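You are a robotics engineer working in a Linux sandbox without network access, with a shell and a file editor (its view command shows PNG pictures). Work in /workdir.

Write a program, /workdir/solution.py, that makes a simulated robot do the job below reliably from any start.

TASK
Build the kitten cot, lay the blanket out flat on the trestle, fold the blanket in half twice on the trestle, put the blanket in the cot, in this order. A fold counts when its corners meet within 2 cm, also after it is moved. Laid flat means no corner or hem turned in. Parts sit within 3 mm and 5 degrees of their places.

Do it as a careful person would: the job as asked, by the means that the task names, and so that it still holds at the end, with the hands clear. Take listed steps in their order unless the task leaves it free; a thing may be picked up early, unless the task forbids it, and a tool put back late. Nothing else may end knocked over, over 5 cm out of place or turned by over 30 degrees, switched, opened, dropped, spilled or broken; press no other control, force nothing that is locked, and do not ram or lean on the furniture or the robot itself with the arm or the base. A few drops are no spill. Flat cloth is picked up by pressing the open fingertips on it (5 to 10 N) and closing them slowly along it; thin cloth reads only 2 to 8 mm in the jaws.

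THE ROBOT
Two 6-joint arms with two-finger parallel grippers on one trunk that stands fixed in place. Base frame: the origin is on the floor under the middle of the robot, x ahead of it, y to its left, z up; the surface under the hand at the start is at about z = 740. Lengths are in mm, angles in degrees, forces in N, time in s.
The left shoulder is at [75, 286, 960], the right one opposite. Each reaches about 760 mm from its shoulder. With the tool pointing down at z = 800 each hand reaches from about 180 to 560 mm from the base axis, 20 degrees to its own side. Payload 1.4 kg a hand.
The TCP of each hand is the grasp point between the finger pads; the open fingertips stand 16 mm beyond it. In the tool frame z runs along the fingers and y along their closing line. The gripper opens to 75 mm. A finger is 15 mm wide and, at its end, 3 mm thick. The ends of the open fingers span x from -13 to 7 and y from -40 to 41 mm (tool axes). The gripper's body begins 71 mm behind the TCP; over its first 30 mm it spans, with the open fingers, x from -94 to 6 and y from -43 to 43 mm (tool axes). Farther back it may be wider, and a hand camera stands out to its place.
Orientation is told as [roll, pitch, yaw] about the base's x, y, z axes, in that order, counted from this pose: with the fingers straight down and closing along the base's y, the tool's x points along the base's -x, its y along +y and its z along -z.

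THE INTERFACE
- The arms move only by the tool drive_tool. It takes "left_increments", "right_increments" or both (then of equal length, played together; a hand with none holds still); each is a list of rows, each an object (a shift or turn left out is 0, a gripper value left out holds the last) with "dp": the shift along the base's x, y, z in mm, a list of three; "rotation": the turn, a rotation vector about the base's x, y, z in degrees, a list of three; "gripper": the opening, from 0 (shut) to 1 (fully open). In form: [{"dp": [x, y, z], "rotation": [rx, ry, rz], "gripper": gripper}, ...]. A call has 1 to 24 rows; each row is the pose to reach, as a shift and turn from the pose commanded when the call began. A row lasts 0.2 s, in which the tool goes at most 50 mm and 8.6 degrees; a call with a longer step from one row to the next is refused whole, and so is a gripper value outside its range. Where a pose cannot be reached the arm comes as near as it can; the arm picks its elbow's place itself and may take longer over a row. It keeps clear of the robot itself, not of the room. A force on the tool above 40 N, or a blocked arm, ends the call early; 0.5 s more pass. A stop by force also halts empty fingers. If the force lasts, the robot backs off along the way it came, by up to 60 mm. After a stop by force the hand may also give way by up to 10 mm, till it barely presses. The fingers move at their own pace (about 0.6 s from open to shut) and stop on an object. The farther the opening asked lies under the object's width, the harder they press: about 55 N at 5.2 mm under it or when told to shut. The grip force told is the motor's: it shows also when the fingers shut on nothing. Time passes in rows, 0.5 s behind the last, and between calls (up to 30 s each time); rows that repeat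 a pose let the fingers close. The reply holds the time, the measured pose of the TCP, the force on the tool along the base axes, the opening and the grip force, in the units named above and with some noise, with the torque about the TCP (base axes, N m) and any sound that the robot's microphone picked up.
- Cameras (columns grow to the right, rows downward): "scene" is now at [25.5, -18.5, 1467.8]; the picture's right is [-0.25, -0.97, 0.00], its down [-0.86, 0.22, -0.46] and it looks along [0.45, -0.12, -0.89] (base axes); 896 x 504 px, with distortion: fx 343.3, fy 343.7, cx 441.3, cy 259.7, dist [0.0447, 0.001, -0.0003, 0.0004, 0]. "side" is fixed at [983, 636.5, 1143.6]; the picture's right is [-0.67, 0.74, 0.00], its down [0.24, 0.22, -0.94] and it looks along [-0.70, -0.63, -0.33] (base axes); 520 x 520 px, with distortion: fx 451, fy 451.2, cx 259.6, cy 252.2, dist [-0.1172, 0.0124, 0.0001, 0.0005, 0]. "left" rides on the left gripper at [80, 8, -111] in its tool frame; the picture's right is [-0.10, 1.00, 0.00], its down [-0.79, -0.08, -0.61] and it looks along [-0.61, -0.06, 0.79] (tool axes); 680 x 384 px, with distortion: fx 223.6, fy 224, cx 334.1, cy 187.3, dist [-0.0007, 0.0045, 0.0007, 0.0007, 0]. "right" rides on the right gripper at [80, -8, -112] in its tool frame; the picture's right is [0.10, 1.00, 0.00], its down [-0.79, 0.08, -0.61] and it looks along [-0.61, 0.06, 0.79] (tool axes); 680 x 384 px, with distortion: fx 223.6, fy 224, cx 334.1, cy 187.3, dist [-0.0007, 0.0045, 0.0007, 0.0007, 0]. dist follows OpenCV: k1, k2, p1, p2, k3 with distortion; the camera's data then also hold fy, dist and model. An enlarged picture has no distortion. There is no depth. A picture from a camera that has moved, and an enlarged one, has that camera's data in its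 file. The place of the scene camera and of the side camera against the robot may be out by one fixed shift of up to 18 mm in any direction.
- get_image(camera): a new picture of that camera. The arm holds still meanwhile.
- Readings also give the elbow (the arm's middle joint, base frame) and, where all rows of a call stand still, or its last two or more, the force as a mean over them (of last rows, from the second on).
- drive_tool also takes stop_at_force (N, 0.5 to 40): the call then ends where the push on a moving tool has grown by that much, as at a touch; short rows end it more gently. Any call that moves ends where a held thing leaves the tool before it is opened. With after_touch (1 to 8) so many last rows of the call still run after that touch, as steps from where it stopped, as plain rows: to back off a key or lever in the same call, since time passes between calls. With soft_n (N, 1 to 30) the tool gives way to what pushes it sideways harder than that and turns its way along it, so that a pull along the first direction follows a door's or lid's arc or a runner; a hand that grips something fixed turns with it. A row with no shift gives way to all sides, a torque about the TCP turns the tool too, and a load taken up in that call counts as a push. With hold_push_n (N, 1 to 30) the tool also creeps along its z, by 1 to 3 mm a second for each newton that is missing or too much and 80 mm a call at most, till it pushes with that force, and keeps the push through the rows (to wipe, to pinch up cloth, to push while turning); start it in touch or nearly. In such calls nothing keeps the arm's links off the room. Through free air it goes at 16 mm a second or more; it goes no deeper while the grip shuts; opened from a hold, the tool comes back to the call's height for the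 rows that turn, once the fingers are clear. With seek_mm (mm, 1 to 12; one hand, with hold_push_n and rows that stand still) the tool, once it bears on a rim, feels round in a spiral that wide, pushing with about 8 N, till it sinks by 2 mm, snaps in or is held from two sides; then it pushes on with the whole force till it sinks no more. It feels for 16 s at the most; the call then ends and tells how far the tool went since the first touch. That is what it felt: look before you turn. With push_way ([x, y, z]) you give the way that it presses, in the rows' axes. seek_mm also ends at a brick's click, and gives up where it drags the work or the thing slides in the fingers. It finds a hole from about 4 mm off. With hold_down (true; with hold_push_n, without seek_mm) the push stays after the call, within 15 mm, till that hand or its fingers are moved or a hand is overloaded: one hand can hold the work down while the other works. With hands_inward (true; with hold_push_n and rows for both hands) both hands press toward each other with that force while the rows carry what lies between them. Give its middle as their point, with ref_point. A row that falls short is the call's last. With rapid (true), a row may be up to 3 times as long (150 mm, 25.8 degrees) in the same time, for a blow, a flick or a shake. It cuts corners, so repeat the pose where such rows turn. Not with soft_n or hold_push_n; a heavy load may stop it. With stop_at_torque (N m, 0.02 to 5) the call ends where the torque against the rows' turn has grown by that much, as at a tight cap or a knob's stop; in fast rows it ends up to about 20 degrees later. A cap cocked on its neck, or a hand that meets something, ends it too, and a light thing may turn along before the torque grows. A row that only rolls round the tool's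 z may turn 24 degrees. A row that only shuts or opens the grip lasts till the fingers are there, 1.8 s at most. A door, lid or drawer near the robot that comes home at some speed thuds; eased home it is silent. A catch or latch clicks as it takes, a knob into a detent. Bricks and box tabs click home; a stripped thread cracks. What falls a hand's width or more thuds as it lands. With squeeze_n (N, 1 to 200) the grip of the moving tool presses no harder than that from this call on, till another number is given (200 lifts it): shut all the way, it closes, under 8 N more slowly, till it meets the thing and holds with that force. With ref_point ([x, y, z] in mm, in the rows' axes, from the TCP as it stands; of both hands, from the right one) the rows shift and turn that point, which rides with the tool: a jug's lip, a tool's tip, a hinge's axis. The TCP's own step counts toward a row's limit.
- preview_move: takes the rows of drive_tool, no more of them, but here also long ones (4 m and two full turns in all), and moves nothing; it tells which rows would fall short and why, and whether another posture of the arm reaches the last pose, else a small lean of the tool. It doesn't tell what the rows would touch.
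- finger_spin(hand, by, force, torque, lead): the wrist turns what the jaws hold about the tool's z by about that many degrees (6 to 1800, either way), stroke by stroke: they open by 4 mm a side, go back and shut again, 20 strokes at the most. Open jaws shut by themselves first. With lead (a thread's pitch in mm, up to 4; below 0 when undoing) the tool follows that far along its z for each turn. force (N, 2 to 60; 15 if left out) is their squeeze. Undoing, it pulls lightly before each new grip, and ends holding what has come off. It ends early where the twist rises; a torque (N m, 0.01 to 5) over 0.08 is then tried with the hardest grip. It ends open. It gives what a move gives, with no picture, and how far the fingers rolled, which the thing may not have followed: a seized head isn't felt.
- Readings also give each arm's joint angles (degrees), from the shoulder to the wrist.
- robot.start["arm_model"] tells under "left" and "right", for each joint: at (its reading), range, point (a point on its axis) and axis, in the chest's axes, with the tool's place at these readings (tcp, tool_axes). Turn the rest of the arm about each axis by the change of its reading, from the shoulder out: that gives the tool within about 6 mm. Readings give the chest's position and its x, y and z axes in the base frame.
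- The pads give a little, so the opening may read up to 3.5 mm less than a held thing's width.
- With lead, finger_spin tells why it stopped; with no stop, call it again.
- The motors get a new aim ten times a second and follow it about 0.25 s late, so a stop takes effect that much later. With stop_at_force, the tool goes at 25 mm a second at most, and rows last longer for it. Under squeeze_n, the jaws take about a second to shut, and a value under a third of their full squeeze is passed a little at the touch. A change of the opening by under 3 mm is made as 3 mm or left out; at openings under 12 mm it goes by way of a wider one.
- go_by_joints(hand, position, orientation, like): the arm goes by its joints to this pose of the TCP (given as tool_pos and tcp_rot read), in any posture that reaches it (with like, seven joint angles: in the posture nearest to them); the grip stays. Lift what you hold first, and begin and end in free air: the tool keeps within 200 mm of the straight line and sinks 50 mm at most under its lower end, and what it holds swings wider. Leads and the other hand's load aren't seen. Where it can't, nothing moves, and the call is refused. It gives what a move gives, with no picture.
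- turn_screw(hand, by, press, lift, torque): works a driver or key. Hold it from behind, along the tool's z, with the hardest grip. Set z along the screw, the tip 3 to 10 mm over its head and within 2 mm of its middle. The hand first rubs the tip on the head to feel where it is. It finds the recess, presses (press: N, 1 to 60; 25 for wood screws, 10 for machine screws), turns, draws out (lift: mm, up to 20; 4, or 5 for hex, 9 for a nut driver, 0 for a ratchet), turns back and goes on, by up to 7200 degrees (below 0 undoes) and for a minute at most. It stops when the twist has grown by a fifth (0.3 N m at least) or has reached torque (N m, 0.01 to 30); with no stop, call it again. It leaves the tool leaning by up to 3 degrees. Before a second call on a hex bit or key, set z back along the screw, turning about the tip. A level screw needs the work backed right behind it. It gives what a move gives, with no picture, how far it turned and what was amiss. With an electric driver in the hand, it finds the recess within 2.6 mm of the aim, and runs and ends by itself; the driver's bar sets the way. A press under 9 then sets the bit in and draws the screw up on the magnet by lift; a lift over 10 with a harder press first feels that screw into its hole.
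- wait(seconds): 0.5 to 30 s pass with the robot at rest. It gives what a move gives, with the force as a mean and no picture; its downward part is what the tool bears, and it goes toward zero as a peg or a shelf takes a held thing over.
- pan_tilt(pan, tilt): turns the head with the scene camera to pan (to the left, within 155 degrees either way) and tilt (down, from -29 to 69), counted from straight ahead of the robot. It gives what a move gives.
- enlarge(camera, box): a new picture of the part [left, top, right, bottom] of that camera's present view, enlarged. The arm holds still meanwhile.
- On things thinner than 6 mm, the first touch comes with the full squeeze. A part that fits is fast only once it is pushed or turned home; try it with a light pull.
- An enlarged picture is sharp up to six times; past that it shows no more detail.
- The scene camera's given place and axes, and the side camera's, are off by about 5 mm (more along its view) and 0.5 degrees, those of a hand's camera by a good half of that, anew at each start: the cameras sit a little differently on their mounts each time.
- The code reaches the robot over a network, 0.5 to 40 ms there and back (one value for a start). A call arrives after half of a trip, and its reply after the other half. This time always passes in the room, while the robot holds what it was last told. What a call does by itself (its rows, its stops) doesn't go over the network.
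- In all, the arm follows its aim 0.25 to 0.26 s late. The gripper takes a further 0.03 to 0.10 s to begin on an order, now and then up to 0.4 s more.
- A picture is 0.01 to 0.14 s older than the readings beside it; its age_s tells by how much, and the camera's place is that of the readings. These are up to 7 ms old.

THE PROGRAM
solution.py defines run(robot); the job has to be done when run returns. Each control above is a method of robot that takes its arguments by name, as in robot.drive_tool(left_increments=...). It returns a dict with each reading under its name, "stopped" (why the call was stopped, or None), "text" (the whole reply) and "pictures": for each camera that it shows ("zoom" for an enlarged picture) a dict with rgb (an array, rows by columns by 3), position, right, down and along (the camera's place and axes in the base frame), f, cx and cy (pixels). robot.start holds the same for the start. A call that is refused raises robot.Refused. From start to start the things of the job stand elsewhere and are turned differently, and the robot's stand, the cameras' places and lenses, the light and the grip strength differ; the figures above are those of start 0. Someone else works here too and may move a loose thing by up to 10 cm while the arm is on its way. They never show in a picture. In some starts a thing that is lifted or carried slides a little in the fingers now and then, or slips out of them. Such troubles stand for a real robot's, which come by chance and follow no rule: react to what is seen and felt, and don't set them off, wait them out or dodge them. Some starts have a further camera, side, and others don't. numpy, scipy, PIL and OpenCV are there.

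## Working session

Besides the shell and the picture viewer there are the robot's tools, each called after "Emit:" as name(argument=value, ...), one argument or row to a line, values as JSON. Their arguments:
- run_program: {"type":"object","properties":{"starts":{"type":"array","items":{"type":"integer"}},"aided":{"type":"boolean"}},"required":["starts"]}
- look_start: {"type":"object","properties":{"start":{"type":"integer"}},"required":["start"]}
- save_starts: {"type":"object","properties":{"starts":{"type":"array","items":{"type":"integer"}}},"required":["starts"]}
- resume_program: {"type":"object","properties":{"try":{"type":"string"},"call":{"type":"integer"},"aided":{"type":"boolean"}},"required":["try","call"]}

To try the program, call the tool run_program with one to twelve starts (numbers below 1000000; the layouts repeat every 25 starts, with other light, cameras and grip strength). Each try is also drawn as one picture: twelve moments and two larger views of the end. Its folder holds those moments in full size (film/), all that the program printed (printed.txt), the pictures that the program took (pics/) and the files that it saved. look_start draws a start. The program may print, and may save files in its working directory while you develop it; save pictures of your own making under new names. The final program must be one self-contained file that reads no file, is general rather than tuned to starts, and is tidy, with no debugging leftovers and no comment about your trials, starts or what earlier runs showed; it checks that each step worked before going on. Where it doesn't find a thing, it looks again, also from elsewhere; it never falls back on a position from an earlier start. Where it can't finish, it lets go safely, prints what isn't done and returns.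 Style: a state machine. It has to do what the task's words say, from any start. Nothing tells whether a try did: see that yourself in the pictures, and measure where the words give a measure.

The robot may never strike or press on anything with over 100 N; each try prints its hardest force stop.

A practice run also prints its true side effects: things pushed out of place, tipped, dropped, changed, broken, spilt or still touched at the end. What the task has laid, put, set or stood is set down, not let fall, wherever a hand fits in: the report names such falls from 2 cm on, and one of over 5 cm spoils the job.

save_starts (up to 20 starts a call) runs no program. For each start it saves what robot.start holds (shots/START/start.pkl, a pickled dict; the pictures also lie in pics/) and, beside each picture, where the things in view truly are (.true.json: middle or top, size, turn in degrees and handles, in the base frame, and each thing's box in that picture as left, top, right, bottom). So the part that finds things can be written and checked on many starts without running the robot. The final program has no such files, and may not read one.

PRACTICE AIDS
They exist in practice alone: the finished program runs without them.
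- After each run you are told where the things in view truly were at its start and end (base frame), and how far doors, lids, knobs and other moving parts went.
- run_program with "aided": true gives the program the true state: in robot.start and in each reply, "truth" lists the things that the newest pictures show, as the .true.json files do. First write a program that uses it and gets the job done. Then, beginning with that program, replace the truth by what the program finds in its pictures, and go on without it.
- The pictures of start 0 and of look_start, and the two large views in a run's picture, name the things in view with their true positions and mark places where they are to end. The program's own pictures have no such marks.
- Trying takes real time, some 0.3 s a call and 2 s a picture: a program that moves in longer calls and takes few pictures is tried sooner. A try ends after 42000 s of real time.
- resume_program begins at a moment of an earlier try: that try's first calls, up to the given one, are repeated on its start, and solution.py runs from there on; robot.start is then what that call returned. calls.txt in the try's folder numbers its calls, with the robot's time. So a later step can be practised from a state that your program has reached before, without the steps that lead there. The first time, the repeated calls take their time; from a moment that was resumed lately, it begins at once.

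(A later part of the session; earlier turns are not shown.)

```bash
cd /workdir; cat src/c_room.py src/d_rig.py src/f_reach.py
```

```text
# ---------------------------------------------------------------- clearances

class Boxes:
    """A set of obstacles, each given as a pose and the points that it spans there."""

    def __init__(self, items):
        self.items = list(items)

    def __add__(self, other):
        return Boxes(self.items + other.items)

    def distance(self, points):
        nearest = np.full(np.shape(points)[:-1], 1e3)
        for pose, corners in self.items:
            low, high = corners.min(0), corners.max(0)
            beyond = np.abs(apply(inverse(pose), points) - (low + high) / 2) - (high - low) / 2
            nearest = np.minimum(nearest, norm(np.maximum(beyond, 0)) + np.minimum(beyond.max(-1), 0))
        return nearest

    def solids(self):
        return [apply(pose, corners) for pose, corners in self.items]


BEAM = block((-100, 160), (-402, 402), (840, 900))
BODY = Boxes((np.eye(4), part) for part in (block((-100, 170), (-412, 412), (830, 910)),
                                            block((-90, 0), (-45, 45), (0, 1600)),
                                            block((-90, 80), (-80, 100), (1430, 1600))))
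TABLE_TOP = Boxes([(np.eye(4), block((-2000, 2000), (-2000, 2000), (0, TABLE_Z)))])
FINGER_BALLS = np.array([(0, 2, 11, 5), (-5, 3, -2, 8), (-5, 6, -24, 11), (-28, 5, -20, 9),
                         (-8, 11, -48, 14), (-45, 11, -46, 14), (-82, 11, -52, 14)], float)
HAND_BALLS = np.array([(-15, 25, -78, 22), (-15, -25, -78, 22), (-73, 25, -80, 25), (-73, -25, -80, 25),
                       (-44, 0, -115, 34), (-50, 0, -166, 44), (86, 0, -120, 22), (40, 0, -120, 12)], float)
LINK_BALLS = np.array([(0, 0.25, 0, 36), (0, 0.45, 0, 36), (0, 0.65, 0, 38), (0, 0.83, 0, 43), (1, 0, 0, 48),
                       (1, 0.14, 30, 48), (1, 0.28, 48, 52), (1, 0.47, 35, 40), (1, 0.65, 22, 33),
                       (1, 0.82, 11, 33), (2, 0, 0, 45), (2, 0.85, 45, 34)])


def hand_balls(gap):
    return np.concatenate([HAND_BALLS] + [(FINGER_BALLS + (0, gap / 2, 0, 0)) * (1, s, 1, 1) for s in (-1, 1)])


def arm_balls(hand, joints, gap=75.0, load=(), fingers=True):
    """Centres and radii of balls that cover the arm, its hand and a load (balls in the tool's frame)."""
    points, pose = arm_points(hand, joints)
    local = np.r_[hand_balls(gap) if fingers else HAND_BALLS, np.reshape(load, (-1, 4))]
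    link, share = LINK_BALLS[:, 0].astype(int), LINK_BALLS[:, 1:2]
    spans = np.diff(points, axis=-2)[..., link, :]
    crooks = np.cross(unit(spans), about(2, np.radians(joints[..., :1]))[..., 1])
    centres = points[..., link, :] + share * spans + LINK_BALLS[:, 2:3] * crooks
    return np.concatenate([centres, apply(pose, local[:, :3])], -2), np.r_[LINK_BALLS[:, 3], local[:, 3]]


def clearance(balls, boxes):
    return (boxes.distance(balls[0]) - balls[1]).min(-1)


def between(first, second):
    """The least distance between two sets of balls."""
    distances = norm(first[0][..., :, None, :] - second[0][..., None, :, :])
    return (distances - first[1][:, None] - second[1]).min((-1, -2))


def sight(eye, points, balls):
    """For each point, by how much the line of sight to it passes the balls."""
    rays, centres = unit(points - eye), balls[0] - eye
    along = np.clip(rays @ np.swapaxes(centres, -1, -2), 40, norm(points - eye)[..., None])
    return (norm(centres[..., None, :, :] - along[..., None] * rays[..., None, :]) - balls[1]).min(-1)


def shade(picture, balls, grow=0.0):
    """The pixels that balls hide."""
    mask = np.zeros(picture.size[::-1], np.uint8)
    ahead = (balls[0] - picture.eye) @ picture.pose[:3, 2] > balls[1] + grow + 10
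    for centre, radius in zip(balls[0][ahead], balls[1][ahead]):
        ray = unit(centre - picture.eye)
        across = unit(np.cross(ray, picture.pose[:3, 0] + 0.01))
        rim = Rotation.from_rotvec(np.outer(np.arange(12) * np.pi / 6, ray)).apply(across * (radius + grow))
        cv2.fillConvexPoly(mask, hull_of(picture, centre + rim)[1].astype(np.int32), 1)
    return mask.view(bool)


# ---------------------------------------------------------------- the robot

class Trouble(Exception):
    """A step did not work out."""


class Stopped(Trouble):
    """The robot ended a move early."""


class Calibration:
    """How an arm's readings differ from where it is: a shift, and a zero and a gain for each joint."""

    SPREAD = np.r_[12, 12, 6, 0.5, 0.5, 0.5, 3, 3, 3, np.full(6, 0.008)]
    MIDDLE = np.array([0, 30, 90, 40, 0, 0])

    def __init__(self, hand, values=np.zeros(15)):
        self.hand, self.values = hand, values

    def _error(self, joints):
        return self.values[3:9] + self.values[9:] * (joints - self.MIDDLE)

    def joints(self, told):
        joints = solve_arm(self.hand, shift(self.values[:3]) @ told)[0]
        return joints + self._error(joints)

    def told(self, joints):
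        return shift(-self.values[:3]) @ tool_pose(self.hand, joints - self._error(joints))


class Rig:
    """Moves the arms to absolute poses and takes pictures, both corrected by what it has measured."""

    ROW_MM, ROW_DEGREES, ROWS = 46.0, 7.8, 24
    STIFFNESS = np.array([80.0, 80.0, 80.0, 10.0, 10.0, 10.0]) * 1000

    def __init__(self, robot):
        self.robot = robot
        self.reading = robot.start
        self.calibration = {hand: Calibration(hand) for hand in HANDS}
        self.bias = unbiased(HANDS)
        self.command = {hand: self.told(hand) for hand in HANDS}
        self.sent, self.goal, self.queue = dict(self.command), dict(self.command), []
        self.opening = {hand: self.gap(hand) for hand in HANDS}
        self.load = {hand: () for hand in HANDS}
        self.gains, self.correction = np.ones(3), np.eye(4)
        self.view = Picture(robot.start["pictures"]["scene"])
        self.hand_views = {hand: Picture(robot.start["pictures"][hand], correction=inverse(self.told(hand)))
                           for hand in HANDS}

    def told(self, hand):
        rotation = Rotation.from_euler("xyz", self.reading[hand + "_tcp_rot"], True).as_matrix()
        return frame(rotation @ DOWN, self.reading[hand + "_tool_pos"])

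    def solve(self, hand, poses):
        joints, slack = solve_arm(hand, poses)
        return joints, np.minimum(slack, solve_arm(hand, self.calibration[hand].told(joints))[1])

    def joints(self, hand):
        return self.calibration[hand].joints(self.told(hand))

    def pose(self, hand):
        return tool_pose(hand, self.joints(hand))

    def gap(self, hand):
        return self.reading[hand + "_finger_gap"]

    def posture(self, hand):
        return solve_arm(hand, self.goal[hand])[0]

    def balls(self, hand):
        return arm_balls(hand, self.posture(hand), self.opening[hand], self.load[hand])

    def lean(self, hand, force):
        """The bias with which the soft joints push with a force at the fingertips."""
        tips = tip(tool_pose(hand, self.posture(hand) + np.r_[np.zeros((1, 6)), 0.1 * np.eye(6)]))
        return self.bias[hand] + np.degrees((tips[1:] - tips[0]) / np.radians(0.1) @ force / self.STIFFNESS)

    def play(self, paths, grips=None, pace=1.0, bias=None, rows=1, more=False, **options):
        """Plays joint paths of equal length together, easing in and out.

        grips gives a hand's opening, or its openings spread over the move; bias the joint angles
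        by which the command is to lie past the path's end. With more, the move goes out with the next one.
        """
        bias = {hand: (bias or {}).get(hand, self.bias[hand]) for hand in paths}
        motor, effort = {}, 1e-6
        for hand, path in paths.items():
            aims = solve_arm(hand, self.calibration[hand].told(path))[0]
            first = solve_arm(hand, self.command[hand])[0] - aims[0]
            motor[hand] = np.clip(aims + np.linspace(first, bias[hand], len(path)), *MOTOR_RANGE[hand].T)
            poses = tool_pose(hand, motor[hand])
            turns = Rotation.from_matrix(poses[1:, :3, :3] @ poses[:-1, :3, :3].swapaxes(1, 2)).magnitude()
            effort = np.maximum.reduce([effort + 0 * turns, np.degrees(turns) / self.ROW_DEGREES,
                                        norm(np.diff(poses[:, :3, 3], axis=0)) / self.ROW_MM / pace,
                                        np.abs(np.diff(motor[hand], axis=0)).max(1) / 12.0])
        spent = np.r_[0, np.cumsum(effort)]
        rows = max(rows, int(np.ceil(spent[-1] + min(2.0, 1.5 * np.sqrt(spent[-1])))))
        speeds = np.minimum(np.minimum(np.arange(1, rows + 1), np.arange(rows, 0, -1)), 3)
        while spent[-1] * speeds.max() / speeds.sum() > 1:
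            speeds = np.insert(speeds, len(speeds) // 2, speeds.max())
        marks = spent[-1] * np.cumsum(speeds) / speeds.sum()
        rows = [{} for _ in marks]
        for hand, path in paths.items():
            track = tool_pose(hand, np.stack([np.interp(marks, spent, q) for q in motor[hand].T], 1))
            grip = np.ravel((grips or {}).get(hand, self.opening[hand]))
            openings = np.interp(np.linspace(0, 1, len(marks) + 1)[1:], np.linspace(0, 1, len(grip)), grip)
            for row, pose, opening in zip(rows, track, openings):
                row[hand] = pose, opening
            self.command[hand], self.opening[hand] = rows[-1][hand]
            self.goal[hand], self.bias[hand] = tool_pose(hand, path[-1]), bias[hand]
        self.queue += rows
        while self.queue and not more:
            self._send(options)

    def _send(self, options):
        rows, self.queue = self.queue[:self.ROWS], self.queue[self.ROWS:]
        hands = [hand for hand in HANDS if any(hand in row for row in rows)]
        increments = {}
        for hand in hands:
            start, step = self.sent[hand], {"dp": [0, 0, 0]}
            for row in rows:
                if hand in row:
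                    pose, opening = row[hand]
                    step = {"dp": (pose[:3, 3] - start[:3, 3]).round(3).tolist(),
                            "rotation": turn_vector(pose[:3, :3] @ start[:3, :3].T).round(3).tolist(),
                            "gripper": float(np.clip(opening / 75.0, 0, 1))}
                    self.sent[hand] = pose
                increments.setdefault(hand + "_increments", []).append(step)
        try:
            self.reading = self.robot.drive_tool(**increments, **options)
            stop = self.reading["stopped"]
        except self.robot.Refused as refusal:
            stop = "a move was refused: %s" % refusal
        short = "out of reach" in self.reading["text"] and re.search(r"\b%d\b" % len(rows), self.reading["text"].split("can:")[1].split("(")[0])
        if stop or short:
            self.queue = []
            for hand in HANDS:
                self.stand(hand)
            raise Stopped(stop or "a pose was out of reach")

    def stand(self, hand):
        """Commands a hand to where it is, so that its command is known again after a stop."""
        pose, reading = self.told(hand), self.reading
        with contextlib.suppress(self.robot.Refused):
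            self.reading = self.robot.go_by_joints(hand=hand, position=reading[hand + "_tool_pos"],
                                                   orientation=reading[hand + "_tcp_rot"], like=reading[hand + "_joint angles"])
        trace("stand", hand, self.reading is not reading, apart(pose, self.told(hand)))
        self.sent[hand] = self.command[hand] = pose
        self.goal[hand], self.bias[hand] = tool_pose(hand, self.calibration[hand].joints(pose)), np.zeros(6)
        self.opening[hand] = self.gap(hand) * (self.reading[hand + "_grasp_force"] < 10)

    def move(self, goals, grips=None, **options):
        """Moves hands in straight lines, each to a pose or through equally many poses."""
        self.play({hand: solve_arm(hand, dense([self.goal[hand], *np.reshape(goal, (-1, 4, 4))]))[0]
                   for hand, goal in goals.items()}, grips, **options)

    def stay(self, hands, grips=None, **options):
        self.move({hand: self.goal[hand] for hand in hands}, grips, **options)

    def sag(self, hands, share=1.0):
        """The bias that takes out what leaves the hands off their goals."""
        return {hand: np.clip(self.bias[hand] + share * (self.posture(hand) - self.joints(hand)),
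                              -MOST_BIAS, MOST_BIAS) for hand in hands}

    def settle(self, hands, tolerance=2.0, rounds=3):
        probes = np.array([(0, 0, 16), (60, 0, 0), (0, 60, 0)])
        for _ in range(rounds):
            off = [hand for hand in hands
                   if norm(apply(self.goal[hand], probes) - apply(self.pose(hand), probes)).max() > tolerance]
            if off:
                self.stay(off, bias=self.sag(off))

    def detours(self, hand, start, end):
        """Pairs of postures to pass on the way: the straight way first, then ever wider ones."""
        rng, thirds, ends = np.random.default_rng(0), np.linspace(start, end, 4)[1:3], tool_pose(hand, np.array([start, end]))
        yield thirds
        for attempt in range(1, 300):
            lift = np.array([0, -1, -0.3, 0, 0, 0]) * min(attempt, 4) * 6
            stray = (rng.normal(size=6) + 0.5 * rng.normal(size=(2, 6))) * min(max(attempt - 4, 0) ** 0.7 * 2, 40)
            stops = np.clip(thirds + lift + stray, *(MOTOR_RANGE[hand] + (6, -6)).T)
            yield stops
            aside = shift(rng.normal((0, 0, 40), min(30 + 2 * attempt, 110), (2, 3)))
            joints, slack = self.solve(hand, aside @ ends @ shift(-50 * EZ))
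            yield np.where(slack[:, None] > 5, joints, stops)

    def route(self, hand, end, boxes, opening, margin):
        """A clear joint path to a posture; None if there is none."""
        start, other = self.posture(hand), self.balls(OTHER[hand])

        def room(path):
            balls = arm_balls(hand, path, opening, self.load[hand])
            return np.minimum(clearance(balls, boxes), between(balls, other) - 14)

        shares = np.linspace(0, 1, 49)
        ends = np.minimum(room(np.array([start, end])) - 2, margin)
        needed = np.interp(shares, [0, 0.25, 0.75, 1], [ends[0], margin, margin, ends[1]])
        if between(arm_balls(hand, end, opening), other) < -15:
            return None
        for stops in self.detours(hand, start, end):
            path = np.stack([np.interp(shares, np.linspace(0, 1, 4), q) for q in np.r_[[start], stops, [end]].T], 1)
            wrists = arm_points(hand, path)[0][:, 3] - ARM_BASE[hand]
            ahead = wrists[:, 0] * np.cos(np.radians(path[:, 0])) + wrists[:, 1] * np.sin(np.radians(path[:, 0]))
            if ahead.min() > min(80, ahead[0] - 1, ahead[-1] - 1) and (room(path) >= needed).all():
                return path
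        return None if margin < 15 else self.route(hand, end, boxes, opening, margin / 2)

    def travel(self, goals, boxes, grips=None, **options):
        """Takes hands through free air to poses, together where their ways are clear of each other."""
        openings = {**self.opening, **(grips or {})}
        paths = {hand: self.route(hand, solve_arm(hand, pose)[0], boxes, openings[hand], 26) for hand, pose in goals.items()}
        paths = {hand: path for hand, path in paths.items() if path is not None}
        if not paths:
            raise Trouble("no clear way for the arm")
        if len(paths) == 2:
            gaps = between(*(arm_balls(hand, paths[hand], 75, self.load[hand]) for hand in HANDS))
            if gaps.min() < min(35, gaps[0] - 2, gaps[-1] - 2):
                paths.popitem()
        self.play(paths, grips, bias=unbiased(hand for hand in paths if not len(self.load[hand])), **options)
        if len(paths) < len(goals):
            self.travel({hand: pose for hand, pose in goals.items() if hand not in paths}, boxes, grips, **options)

    def look(self):
        self.view = Picture(self.robot.get_image(camera="scene")["pictures"]["scene"], self.gains, self.correction)
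        return self.view

    def close_up(self, points, margin=4, camera="scene"):
        view, gains, correction = self.view, self.gains, self.correction
        if camera in HANDS:
            view, gains, correction = self.hand_views[camera], 1.0, self.pose(camera) @ inverse(self.told(camera))
            points = apply(inverse(self.pose(camera)), points)
        pixels = view.pixels(points)
        low = np.clip(pixels.min(0) - margin, 0, view.size - 20)
        high = np.clip(pixels.max(0) + margin, low + 20, view.size)
        reply = self.robot.enlarge(camera=camera, box=[int(v) for v in np.r_[low, high]])
        return Picture(reply["pictures"]["zoom"], gains, correction)


def unbiased(hands):
    return {hand: np.zeros(6) for hand in hands}


def dense(poses, steps=8):
    """Tool poses between the given ones, with the fingertips going in straight lines."""
    ends = np.asarray(poses) @ shift(TIP)
    between_them = [blend(a, b, (i + 1) / steps) for a, b in zip(ends, ends[1:]) for i in range(steps)]
    return np.array([ends[0]] + between_them) @ shift(-TIP)


# ---------------------------------------------------------------- choosing the hand's attitude along a path

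def attitudes(twists, sways, nods):
    """Turns of the tool about the vertical, about its closing line and across that line."""
    angles = block(twists, sways, nods)
    return angles, Rotation.from_euler("ZXY", angles[:, [0, 2, 1]], True).as_matrix() @ DOWN


def pinching(nod):
    return attitudes(np.arange(-50, 51, 10), np.arange(-55, 56, 5), (nod - 4, nod, nod + 4))


FREE = attitudes(np.arange(-90, 91, 15), *[(-110, -95, -80, -65, -50, -36, -24, -12, 0, 12, 24, 36, 50, 65, 80, 95, 110)] * 2)


class Station:
    """A point on a fingertip path.

    closing is the heading of the jaws' closing line and nod how far the fingers should point that way;
    care weighs leaving that attitude: by twisting, by swaying about the closing line and by nodding.
    Where the point can't be reached, it may give by so many mm toward the middle of the arm's range.
    shown are points that the arm should not hide from the head camera.
    """

    def __init__(self, point, closing, nod=0.0, care=(0.2, 0.2, 0.2), choices=FREE, opening=0.0, margin=12.0,
                 back=0.0, give=240, shown=None, sway=0.0):
        self.point, self.closing, self.nod, self.care = np.asarray(point, float), closing, nod, care
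        self.choices, self.opening, self.margin, self.back, self.give = choices, opening, margin, back, give
        self.shown, self.sway = shown, sway

    def options(self, rig, hand, boxes, flip):
        """The postures that may serve, and their costs; flip turns the hand by half a turn."""
        angles, turns = self.choices
        turns = turn(EZ, self.closing - 90) @ turns
        easier = unit(at_height(ARM_BASE[hand] + 300 * EX, min(self.point[2], 1100)) - self.point)
        for give in range(0, self.give + 1, 15):
            poses = frame(turns @ turn(EZ, 180 * flip), self.point + give * easier - turns @ (TIP + self.back * EY))
            joints, slack = rig.solve(hand, poses)
            costs = (((angles - (0, self.sway, self.nod)) * self.care / 20) ** 2).sum(1) + (np.maximum(14 - slack, 0) / 8) ** 2
            order = np.argsort(costs)
            order = order[slack[order] > 4][:600]
            joints, poses, costs = joints[order], poses[order], costs[order] + give / 3
            balls = arm_balls(hand, joints, self.opening)
            room = np.minimum.reduce([clearance(balls, boxes), clearance(arm_balls(hand, joints, fingers=False), TABLE_TOP),
                                      3 * (apply(poses, [(-96, 0, -45)])[:, 0, 2] - TABLE_Z - 10)]) - self.margin
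            if (room > 0).any():
                break
        if self.shown is not None:
            costs += np.clip(25 - sight(rig.view.eye, self.shown, balls), 0, 50).sum(1) / 12
        return joints[room > 0], (costs + (np.maximum(20 - room, 0) / 14) ** 2)[room > 0]


def arm_gap(hand, joints, others):
    return between(arm_balls(hand, joints, 50), arm_balls(OTHER[hand], others, 50))


def jostling(gaps):
    return (np.maximum(60 - gaps, 0) / 20) ** 2 + (np.maximum(38 - gaps, 0) / 3) ** 2


def best_path(hand, options, start, others):
    """The best postures among the options of a row of stations, and their cost; others are the other arm's postures."""
    layers, totals, before = [], np.zeros(1), None if start is None else start[None]
    for index, (joints, costs) in enumerate(options):
        if not len(joints):
            return np.inf, None
        if others is not None:
            costs = costs + jostling(arm_gap(hand, joints, others[index]))
        joints, costs = joints[np.argsort(costs)[:250]], np.sort(costs)[:250]
        steps = np.zeros((1, len(joints))) if before is None else (((joints - before[:, None]) / 50) ** 2).sum(-1)
        layers.append((joints, np.argmin(totals[:, None] + steps, 0)))
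        totals, before = (totals[:, None] + steps).min(0) + costs, joints
    path, best = [], np.argmin(totals)
    for joints, back in reversed(layers):
        path.insert(0, joints[best])
        best = back[best]
    return totals.min(), np.array(path)


def plan_paths(rig, stations, boxes, flips=None, crowded=False):
    """Paths for one hand or for two that keep clear of each other: (cost, {hand: poses}, {hand: flip}).

    With flips given, the hands already hold something and go on from where they are.
    With crowded, a hand that has no stations can't make way.
    """
    options = {hand: {flip: [station.options(rig, hand, boxes, flip) for station in row]
                      for flip in ([flips[hand]] if flips else (0, 1))} for hand, row in stations.items()}
    still = {OTHER[hand]: np.tile(rig.posture(OTHER[hand]), (len(row), 1)) for hand, row in stations.items() if crowded}

    def plan(hand, others):
        return min((best_path(hand, row, rig.posture(hand) if flips else None, others) + (flip,)
                    for flip, row in options[hand].items()), key=lambda found: found[0])

    def in_turn(hands):
        costs, postures, chosen = {}, dict(still), {}
        for hand in hands:
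            costs[hand], postures[hand], chosen[hand] = plan(hand, postures.get(OTHER[hand]))
            if postures[hand] is None:
                return np.inf, {}, {}, np.inf
        paths, gap = {hand: tool_pose(hand, joints) for hand, joints in postures.items()}, np.inf
        if len(paths) == 2:
            gap = arm_gap("left", *(solve_arm(hand, dense(paths[hand], 4))[0] for hand in HANDS)).min()
        cost = sum(costs.values()) + jostling(gap) if gap > 20 else np.inf
        return cost, {hand: paths[hand] for hand in stations}, chosen, gap

    best = in_turn(stations)
    if len(stations) == 2 and best[3] < 70:
        best = min(in_turn(HANDS * 2), in_turn(HANDS[::-1] * 2), key=lambda found: found[0])
    return best[:3]
```

```bash
cd /workdir; cat src/e_survey.py
```

```text
# ---------------------------------------------------------------- finding the things

HAND_MARKS = np.array([(0, 38, 0), (0, -38, 0), (86, 0, -120)], float)
STANDING = ((0.01, 0.01, 5), (20, 20, 0.05))
RESTS = [np.array(q, float) for q in ((135, 35, 55, 80, 0, 0), (-15, 5, 80, 75, 0, 0), (100, -12, 95, 80, 0, 0))]


def rest_pose(hand, which=0):
    return tool_pose(hand, RESTS[which] * (SIDE[hand], 1, 1, 1, 1, 1))


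def colour_masks(picture):
    red, blue = tints(picture.rgb)
    light = cv2.GaussianBlur(picture.rgb[..., 1], (0, 0), 0.8)
    green = (red < -0.11) & (blue > -0.42) & (blue < -0.04)
    level = np.median(light[green]) if green.any() else 100.0
    return {"green": green, "lawn": (red < 0) & (blue < -0.45),
            "wood": (red > 0.13) & (red < 0.5) & (blue < -0.3),
            "cloth": (red > 0.17) & (blue > -0.14) & (red + blue > 0.17),
            "white": (np.abs(red - 0.02) < 0.11) & (blue > -0.26) & (light > min(1.05 * level, 150))}


def largest(mask, share=1.0):
    """The largest patch of a mask, with those that have a given share of its size."""
    labels = ndimage.label(mask)[0]
    sizes = np.bincount(labels.ravel(), mask.ravel())
    return (sizes >= max(share * sizes.max(), 1))[labels]


def opened(mask, size):
    return cv2.morphologyEx(mask.view(np.uint8), cv2.MORPH_OPEN, np.ones((size, size), np.uint8)).view(bool)


class Outline:
    """The blanket's silhouette, laid onto the trestle: points 2 mm apart, counter-clockwise."""

    def __init__(self, picture, on_table, needed=True, level=TABLE_Z + 4):
        self.picture, self.points = picture, np.zeros((0, 3))
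        mask = opened(colour_masks(picture)["cloth"], 3).view(np.uint8)
        mask = cv2.morphologyEx(mask, cv2.MORPH_CLOSE, np.ones((3, 3), np.uint8))
        rims = [picture.on_level(rim[:, 0], level) for rim in
                cv2.findContours(mask, cv2.RETR_EXTERNAL, cv2.CHAIN_APPROX_NONE)[0] if len(rim) > 60]
        rims = [rim for rim in rims if on_table(rim).mean() > 0.5 and abs(enclosed(rim)) > 8000]
        if rims:
            rim = max(rims, key=lambda rim: abs(enclosed(rim)))
            rim = ndimage.gaussian_filter1d(rim if enclosed(rim) > 0 else rim[::-1], 1.5, axis=0, mode="wrap")
            rim = np.r_[rim, rim[:1]]
            run = np.r_[0, np.cumsum(norm(np.diff(rim, axis=0)))]
            self.points = np.stack([np.interp(np.arange(0, run[-1] - 1, 2.0), run, c) for c in rim.T], 1)
            self.area = enclosed(self.points)
        elif needed:
            raise Trouble("the blanket is not in sight")

    def tips(self):
        """The points where the outline sticks out, the most corner-like first."""
        points, tips = self.points, []
        bend = turning(points, 12)
        for index in np.flatnonzero((bend == ndimage.maximum_filter1d(bend, 21, mode="wrap")) & (bend > 35)):
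            near = (index + np.arange(-4, 5)) % len(points)
            tips.append(Tip(points, near[np.argmax(turning(points, 4)[near])]))
        return sorted(tips, key=lambda tip: -tip.score)


class Tip:
    """A point of an outline, with the two edges that meet there and how much it looks like a true corner."""

    def __init__(self, points, index):
        self.index, self.point = index, points[index]
        arms = [points[(index + way * np.arange(2, 16)) % len(points)] for way in (1, -1)]
        self.edges = unit([arm[-4:].mean(0) - arm[:4].mean(0) for arm in arms])
        self.inward = heading(self.edges.sum(0))
        self.angle = np.degrees(np.arccos(self.edges[0] @ self.edges[1]))
        self.bow = max(np.abs(np.cross(edge, arm - arm.mean(0))[:, 2]).max() for edge, arm in zip(self.edges, arms))
        self.score = np.exp(-((self.angle - 88) / 22) ** 2 - (self.bow / 1.5) ** 2)


def turning(points, span):
    """By how many degrees a closed line turns left over a span of points on either side."""
    before, after = points - np.roll(points, span, 0), np.roll(points, -span, 0) - points
    return np.degrees(np.arctan2(np.cross(before, after)[:, 2], (before * after).sum(1)))


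def enclosed(points):
    return np.cross(points, np.roll(points, -1, 0))[:, 2].sum() / 2


class Scene:
    """Where the things of the job are, as far as they have been seen."""

    def __init__(self, rig):
        self.rig = rig
        self.table = self.table_size = self.cot = self.leaflet = self.rack = self.heap = None
        self.boards, self.seated, self.sightings = {}, [], {hand: [] for hand in HANDS}

    def boxes(self, *left_out):
        items = [(pose, np.concatenate(BOARDS[name])) for name, pose in self.boards.items() if name not in left_out]
        if self.cot is not None and "cot" not in left_out:
            items += [(self.cot, part) for part in COT_BOXES]
        if self.heap is not None and "blanket" not in left_out:
            items.append(self.heap)
        if self.rack is not None and "rack" not in left_out:
            items.append((self.rack, RACK))
        if self.leaflet is not None and "leaflet" not in left_out:
            items.append((self.leaflet @ frame(turn(EX, -26.6)), block((-210, 210), (0, 110), (0, 297))))
        return BODY + Boxes(items + ([] if "table" in left_out else TABLE_TOP.items))

    def room(self, points, cot=None):
        """How far points on the trestle are from the things that stand on it."""
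        things = ((self.cot if cot is None else cot, COT_RIM), (self.rack, RACK), (self.leaflet, LEAFLET[0]))
        return Boxes((pose, np.r_[part - 500 * EZ, part + 500 * EZ]) for pose, part in things if pose is not None).distance(points)

    def rest(self, hands=HANDS, which=0):
        self.rig.travel({hand: rest_pose(hand, which) for hand in hands}, self.boxes())

    def step_aside(self, hands, points):
        """Moves arms as little as it takes for the head camera to see the points."""
        rig, goals = self.rig, {}
        for hand in hands:
            if sight(rig.view.eye, points, rig.balls(hand)).min() > 12:
                continue
            now = rig.posture(hand)
            joints = np.array([(SIDE[hand] * swing, *bends, 0, np.clip(now[5] + SIDE[hand] * swing - now[0], -100, 100))
                               for swing in range(-40, 146, 5)
                               for bends in ((-12, 110, 70), (10, 95, 65), (35, 60, 70), (60, 30, 60))], float)
            balls = arm_balls(hand, joints)
            costs = (np.abs(joints - now).max(1) + 6 * np.maximum(15 - sight(rig.view.eye, points, balls).min(1), 0)
                     + 1e3 * (np.minimum(clearance(balls, self.boxes()), between(balls, rig.balls(OTHER[hand]))) < 35))
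            goals[hand] = tool_pose(hand, joints[np.argmin(costs)])
        if goals:
            rig.travel(goals, self.boxes())

    def make_way(self, hand, poses):
        """Takes the other arm out of the way of a hand that is to go to these poses."""
        rig = self.rig
        balls = arm_balls(hand, solve_arm(hand, np.asarray(poses))[0], load=rig.load[hand])
        for which in (2, 0):
            if between(balls, rig.balls(OTHER[hand])).min() < 80:
                self.rest([OTHER[hand]], which)

    def close_up(self, subject, points, camera="scene"):
        """A close-up of the cot or of a board, in which the robot and the other boards count as hidden."""
        rig = self.rig
        picture = rig.close_up(points, 8, camera)
        solids = [apply(pose, part * (1.02, 1.6, 1.03)) for name, pose in self.boards.items() if name != subject
                  for part in BOARDS[name]]
        for hand in HANDS:
            if subject == "cot" and len(rig.load[hand]):
                solids.append(apply(rig.pose(hand), rig.load[hand][:, None, :3] + block(*[(-8, 8)] * 3)).reshape(-1, 3))
            picture.hidden |= shade(picture, arm_balls(hand, rig.joints(hand), rig.gap(hand)), 3 if hand == camera else 9)
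        picture.hidden |= fill(picture, solids + ([] if camera in HANDS else [BEAM + 3 * EX]))
        return picture

    def view_from(self, hand, name, pose):
        """Views of a board over the cot by a hand's camera, whose place is taken from the cot."""
        solids = [apply(pose, part) for part in BOARDS[name]]
        picture = self.close_up(name, np.concatenate([apply(self.cot, COT_RIM), *solids]), hand)
        seen, support = fit_shape([(picture, wooden(picture), COT)], self.cot, (25, 8), (1, 6), solids, 1.0)
        trace("view", support, (inverse(self.cot) @ seen)[:3, 3], turn_vector((inverse(self.cot) @ seen)[:3, :3]))
        if support < 0.5:
            return []
        picture.pose = self.cot @ inverse(seen) @ picture.pose
        face = [part[part[:, 1] * apply(inverse(pose), picture.eye)[1] > 0] for part in BOARDS[name]]
        return [(picture, looks(picture), parts) for parts in (face, BOARDS[name])]

    def see_board(self, name, guess, loose, lookout=None):
        """The pose of a board near a guess, or None; a second view may come from the lookout hand."""
        picture = self.close_up(name, apply(guess, np.concatenate(BOARDS[name])))
        picture.hidden |= fill(picture, [apply(pose, solid) for pose, solid in ((self.rack, RACK), (self.leaflet, LEAFLET[0]))
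                                         if pose is not None])
        views = [(picture, colourless(picture), BOARDS[name])] + (self.view_from(lookout, name, guess) if lookout else [])
        sides = [apply(self.cot, part) for part in COT_BOXES[1:]]
        for picture, _, _ in views:
            picture.hidden |= fill(picture, [side for side in sides if apply(inverse(guess), side)[:, 2].max() > 0
                                             and guess[2, 3] < TABLE_Z + POST_TOP + 25])
        pose, support = fit_shape(views, guess, (24, 6), loose, swelling=1.0)
        trace("board", name, support, (inverse(guess) @ pose)[:3, 3], turn_vector((inverse(guess) @ pose)[:3, :3]), board=name, pose=inverse(self.cot) @ pose, show=(picture, BOARDS[name], pose))
        return pose if support > (0.7 if len(views) > 1 else 0.55) else None

    def balance_colours(self):
        """Scales the colours so that the robot's own grey beam has none."""
        view = self.rig.view
        pixels = view.pixels(block(np.linspace(60, 135, 12), np.linspace(-200, 200, 40), [900]))
        colour = np.median(sample(cv2.blur(view.rgb, (5, 5)), pixels[view.shows(pixels, 3)]), 0)
        if np.isfinite(colour).all():
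            self.rig.gains = self.rig.gains * np.clip(colour[1] / colour, 0.8, 1.25)

    def find_table(self, view):
        top = largest(opened(colour_masks(view)["green"], 5), 0.06)
        if top.sum() < 0.04 * top.size:
            return False
        rim = np.concatenate(cv2.findContours(top.view(np.uint8), cv2.RETR_EXTERNAL, cv2.CHAIN_APPROX_NONE)[0])
        centre, size, angle = cv2.minAreaRect(view.on_level(rim[:, 0], TABLE_Z)[:, :2].astype(np.float32))
        angle += 90 * (size[0] > size[1])
        angle += 180 * (toward(angle)[:2] @ centre < 0)
        self.table, self.table_size = frame(turn(EZ, angle), at_height(centre, TABLE_Z)), np.sort(size)
        return True

    def face_table(self):
        """Turns the head to the trestle, where it then stays."""
        rig = self.rig
        for pan in (None, 0, 50, -50):
            if pan is not None:
                rig.reading = rig.robot.pan_tilt(pan=pan, tilt=55)
            if self.find_table(rig.look()):
                ahead = unit(at_height(self.table[:3, 3], 0)) + self.table[:3, 0]
                rig.reading = rig.robot.pan_tilt(pan=float(heading(ahead)) - 4, tilt=55)
                if self.find_table(rig.look()):
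                    return
        raise Trouble("the trestle is not in sight")

    def places(self, step, inset):
        x, y = self.table_size / 2 - inset
        return apply(self.table, block(np.arange(-x, x, step), np.arange(-y, y, step), [0]))

    def evidence(self, colour, hidden=()):
        """+1 where the head camera shows a colour, -1 where it shows another, 0 where it can't tell."""
        view = self.rig.view
        masks = colour_masks(view)
        against = np.any([mask for name, mask in masks.items() if name not in (colour, "wood")], 0)
        unseen = fill(view, [BEAM, *hidden])
        for hand in HANDS:
            unseen |= shade(view, self.rig.balls(hand), 6)
            shoulder, elbow = arm_points(hand, self.rig.joints(hand))[0][:2]
            unseen |= shade(view, (np.linspace(shoulder, elbow, 8), np.full(8, 40)))
        return (masks[colour].astype(np.float32) - against) * ~unseen

    def find_cot(self):
        """Measures the cot where it was last seen, or else searches the trestle for it."""
        for guess in (self.cot, None):
            if guess is None:
                guess, _ = search_shape(self.rig.look(), COT, self.evidence("wood"), self.places(30, 120),
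                                        np.arange(0, 180, 10))
                old = self.table[:3, 0] if self.cot is None else self.cot[:3, 1]
                guess = guess @ frame(turn(EZ, 180 * (guess[:3, 1] @ old < 0)))
            picture = self.close_up("cot", apply(guess, np.concatenate(COT)))
            guess, support = fit_shape([(picture, wooden(picture), COT)], guess, (30, 10),
                                       (2, 20) if self.cot is None else STANDING)
            trace("cot", guess[:3, 3], heading(guess[:3, 0]), support)
            if support > 0.5:
                self.cot = guess
                self.boards.update({name: guess @ SEATS[name] for name in self.seated})
                return
        raise Trouble("the cot is not in sight")

    def level_camera(self):
        """Corrects the head camera so that the cot stands level on the trestle."""
        rig = self.rig
        change = shift(rig.view.eye) @ frame(turn(np.degrees(np.cross(self.cot[:3, 2], EZ)))) @ shift(-rig.view.eye)
        change = shift(0, 0, TABLE_Z - (change @ self.cot)[2, 3]) @ change
        rig.correction, rig.view.pose, self.cot = (change @ pose for pose in (rig.correction, rig.view.pose, self.cot))

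    def find_leaflet(self):
        view = self.rig.view
        yaws = heading(self.table[:3, 0]) - 90 + np.arange(-48, 49, 8)
        pose, score = search_shape(view, LEAFLET, self.evidence("white"), self.places(25, 130), yaws)
        if score > 0.4:
            pose, support = fit_shape([(view, colourless(view), LEAFLET)], pose, (40, 12), STANDING)
            trace("leaflet", pose[:3, 3], heading(pose[:3, 0]), score, support)
            self.leaflet = pose

    def find_rack(self, names):
        """Finds the rack by the boards that still stand in it."""
        parts = [apply(RACK_SLOT[name], part) for name in names for part in BOARDS[name]]
        hidden = [] if self.leaflet is None else [apply(self.leaflet, LEAFLET[0] * (1.04, 1.1, 1.03) + (0, -8, 0))]
        hidden += [apply(pose, part) for name, pose in self.boards.items() if name not in names for part in BOARDS[name]]
        view = self.rig.view
        evidence = self.evidence("white", hidden)
        evidence *= fill(view, [apply(self.table, block(*[(-s / 2 + 8, s / 2 - 8) for s in self.table_size], [0]))])
        places = self.places(14, 60)
        near = cv2.dilate(opened(evidence > 0, 2).view(np.uint8), np.ones((31, 31), np.uint8))
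        places = places[sample(near, view.pixels(places + 50 * EZ)) > 0]
        if not len(places):
            return False
        pose, score = search_shape(view, parts, evidence, places, np.arange(0, 360, 6))
        picture = self.rig.close_up(apply(pose, np.concatenate(parts)), 8)
        pose, support = fit_shape([(picture, colourless(picture), parts)], pose, (14, 5), ((0.2, 0.2, 4), (15, 15, 1)))
        trace("rack", pose[:3, 3], heading(pose[:3, 0]), score, support)
        if support > 0.55:
            self.rack = pose
            self.boards.update({name: pose @ RACK_SLOT[name] for name in names})
        return support > 0.55

    def seek_rack(self, names):
        for which in range(len(RESTS)):
            if which:
                self.rest(which=which)
                self.rig.look()
            if self.find_rack(names):
                return
        raise Trouble("the boards are not in sight")

    def see_hand(self, hand, reach):
        """The pose of a hand as the head camera sees it, or None."""
        rig = self.rig
        pose = rig.pose(hand)
        parts, rest = gripper_shape(hand, rig.gap(hand))
        picture = rig.close_up(apply(pose, np.concatenate(parts)), 16)
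        pose, support = fit_shape([(picture, dark_grey(picture), parts)], pose, (reach,), (3, 8),
                                  [apply(pose, part) for part in rest])
        pose, support = fit_shape([(picture, dark_grey(picture), parts)], pose, (reach / 2, 5), (3, 8),
                                  [apply(pose, part) for part in rest])
        trace("hand", hand, pose[:3, 3] - rig.pose(hand)[:3, 3], support)
        return pose if support > 0.65 else None

    def showing_postures(self, hand, count):
        """Varied postures over the work in which the head camera sees the fingers and the hand's camera."""
        rig, eye, rng = self.rig, self.rig.view.eye, np.random.default_rng(count)
        spots = apply(self.table, rng.uniform((-330, -480, 60), (60, 420, 230), (40000, 3)))
        turns = Rotation.from_euler("xyz", rng.uniform(-1, 1, (len(spots), 3)) * (50, 60, 130), True).as_matrix()
        poses = frame(turns @ DOWN, spots)
        joints, slack = rig.solve(hand, poses)
        joints, poses = joints[slack > 12], poses[slack > 12]
        marks = apply(poses, HAND_MARKS)
        behind = eye + (marks - eye) * (eye[2] - TABLE_Z) / (eye[2] - marks[..., 2:])
        facing = np.einsum("nij,ni->nj", poses[:, :3, :3], unit(eye - poses[:, :3, 3]))
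        centres, radii = arm_balls(hand, joints, fingers=False)
        joints = joints[self.on_table(behind, 40).all(1)
                        & ((behind[..., 0] > 240) | (np.abs(behind[..., 1]) > 620)).all(1)
                        & (facing[:, 2] > -0.75) & (np.abs(facing[:, 1]) < 0.75)
                        & (sight(eye, behind, (centres[:, :-2], radii[:-2])).min(1) > 22)
                        & (sight(eye, behind, rig.balls(OTHER[hand])).min(1) > 30)
                        & (clearance(arm_balls(hand, joints), self.boxes()) > 40)]
        spread = np.c_[joints[:, 3:] * (1, 1, 0.5), tool_pose(hand, joints)[:, :3, 3] / 3]
        chosen = [np.argmin(norm(spread - spread.mean(0)))]
        while len(chosen) < count:
            nearest = np.min([norm(spread - spread[i]) for i in chosen], 0)
            chosen.append(np.argsort(nearest)[int(0.97 * len(nearest))])
        trace("postures", hand, len(joints))
        tour = [rig.joints(hand)]
        while chosen:
            tour.append(joints[chosen.pop(int(np.argmin(np.abs(joints[chosen] - tour[-1]).max(1))))])
        return tour[1:]

    def check_hand(self, hand, reach=14):
        """Adds a sighting of a hand, if there is one to be had, and refits its arm's calibration."""
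        rig, seen = self.rig, self.see_hand(hand, reach)
        if seen is None:
            return
        marks = apply(seen, HAND_MARKS)
        self.sightings[hand].append((rig.told(hand), marks))
        told, marks = map(np.array, zip(*self.sightings[hand]))
        rays = unit(marks - rig.view.eye)

        def misses(values):
            error = apply(tool_pose(hand, Calibration(hand, values).joints(told)), HAND_MARKS) - marks - 3.0 * rays
            error -= 0.7 * rays * (error * rays).sum(-1, keepdims=True)
            return np.r_[np.ravel(error / (1 + (error / 3) ** 2) ** 0.25) / 1.5, values / Calibration.SPREAD]

        fit = optimize.least_squares(misses, rig.calibration[hand].values, x_scale=Calibration.SPREAD)
        trace("calibration", hand, len(told), fit.x[:9], fit.cost)
        aim = rig.calibration[hand].told(rig.posture(hand))
        rig.calibration[hand] = Calibration(hand, fit.x)
        rig.goal[hand] = tool_pose(hand, rig.calibration[hand].joints(aim))

    def calibrate(self):
        """Shows each hand to the head camera in several postures."""
        rig = self.rig
        for hand in HANDS:
            for count in (7, 10):
                if len(self.sightings[hand]) < 5:
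                    for posture in self.showing_postures(hand, count):
                        rig.travel({hand: tool_pose(hand, posture)}, self.boxes(), {hand: 75}, more=True)
                        rig.stay([hand])
                        self.check_hand(hand, 40 if len(self.sightings[hand]) < 3 else 20)
            if len(self.sightings[hand]) < 4:
                raise Trouble("the %s hand was not seen well enough" % hand)
            self.rest([hand], 2)

    def find_blanket(self):
        """The blanket's outline, from a close-up of where it was or else from a search of the trestle."""
        rig = self.rig
        for search in (self.heap is None, True):
            if search:
                around = Outline(rig.look(), self.on_table).points
            else:
                around = apply(self.heap[0], self.heap[1] * (1, 1, 0))
            picture = rig.close_up(around, 14)
            outline = Outline(picture, self.on_table, search)
            if len(outline.points) and picture.shows(picture.pixels(outline.points), 3).all():
                break
        self.expect_blanket(outline.points)
        return outline

    def expect_blanket(self, points):
        centre, size, angle = cv2.minAreaRect(np.asarray(points)[:, :2].astype(np.float32))
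        self.heap = (frame(turn(EZ, angle), at_height(centre, TABLE_Z)),
                     block(*[(-s / 2, s / 2) for s in size], (0, 75)))

    def on_table(self, points, inset=0.0):
        return (np.abs(apply(inverse(self.table), points)[..., :2]) < self.table_size / 2 - inset).all(-1)

    def survey(self):
        self.balance_colours()
        self.rest()
        self.face_table()
        self.find_cot()
        self.level_camera()
        self.find_table(self.rig.view)
        self.find_leaflet()
        self.find_blanket()
        self.seek_rack(list(BOARDS))
        self.rest(which=2)
        self.calibrate()
```

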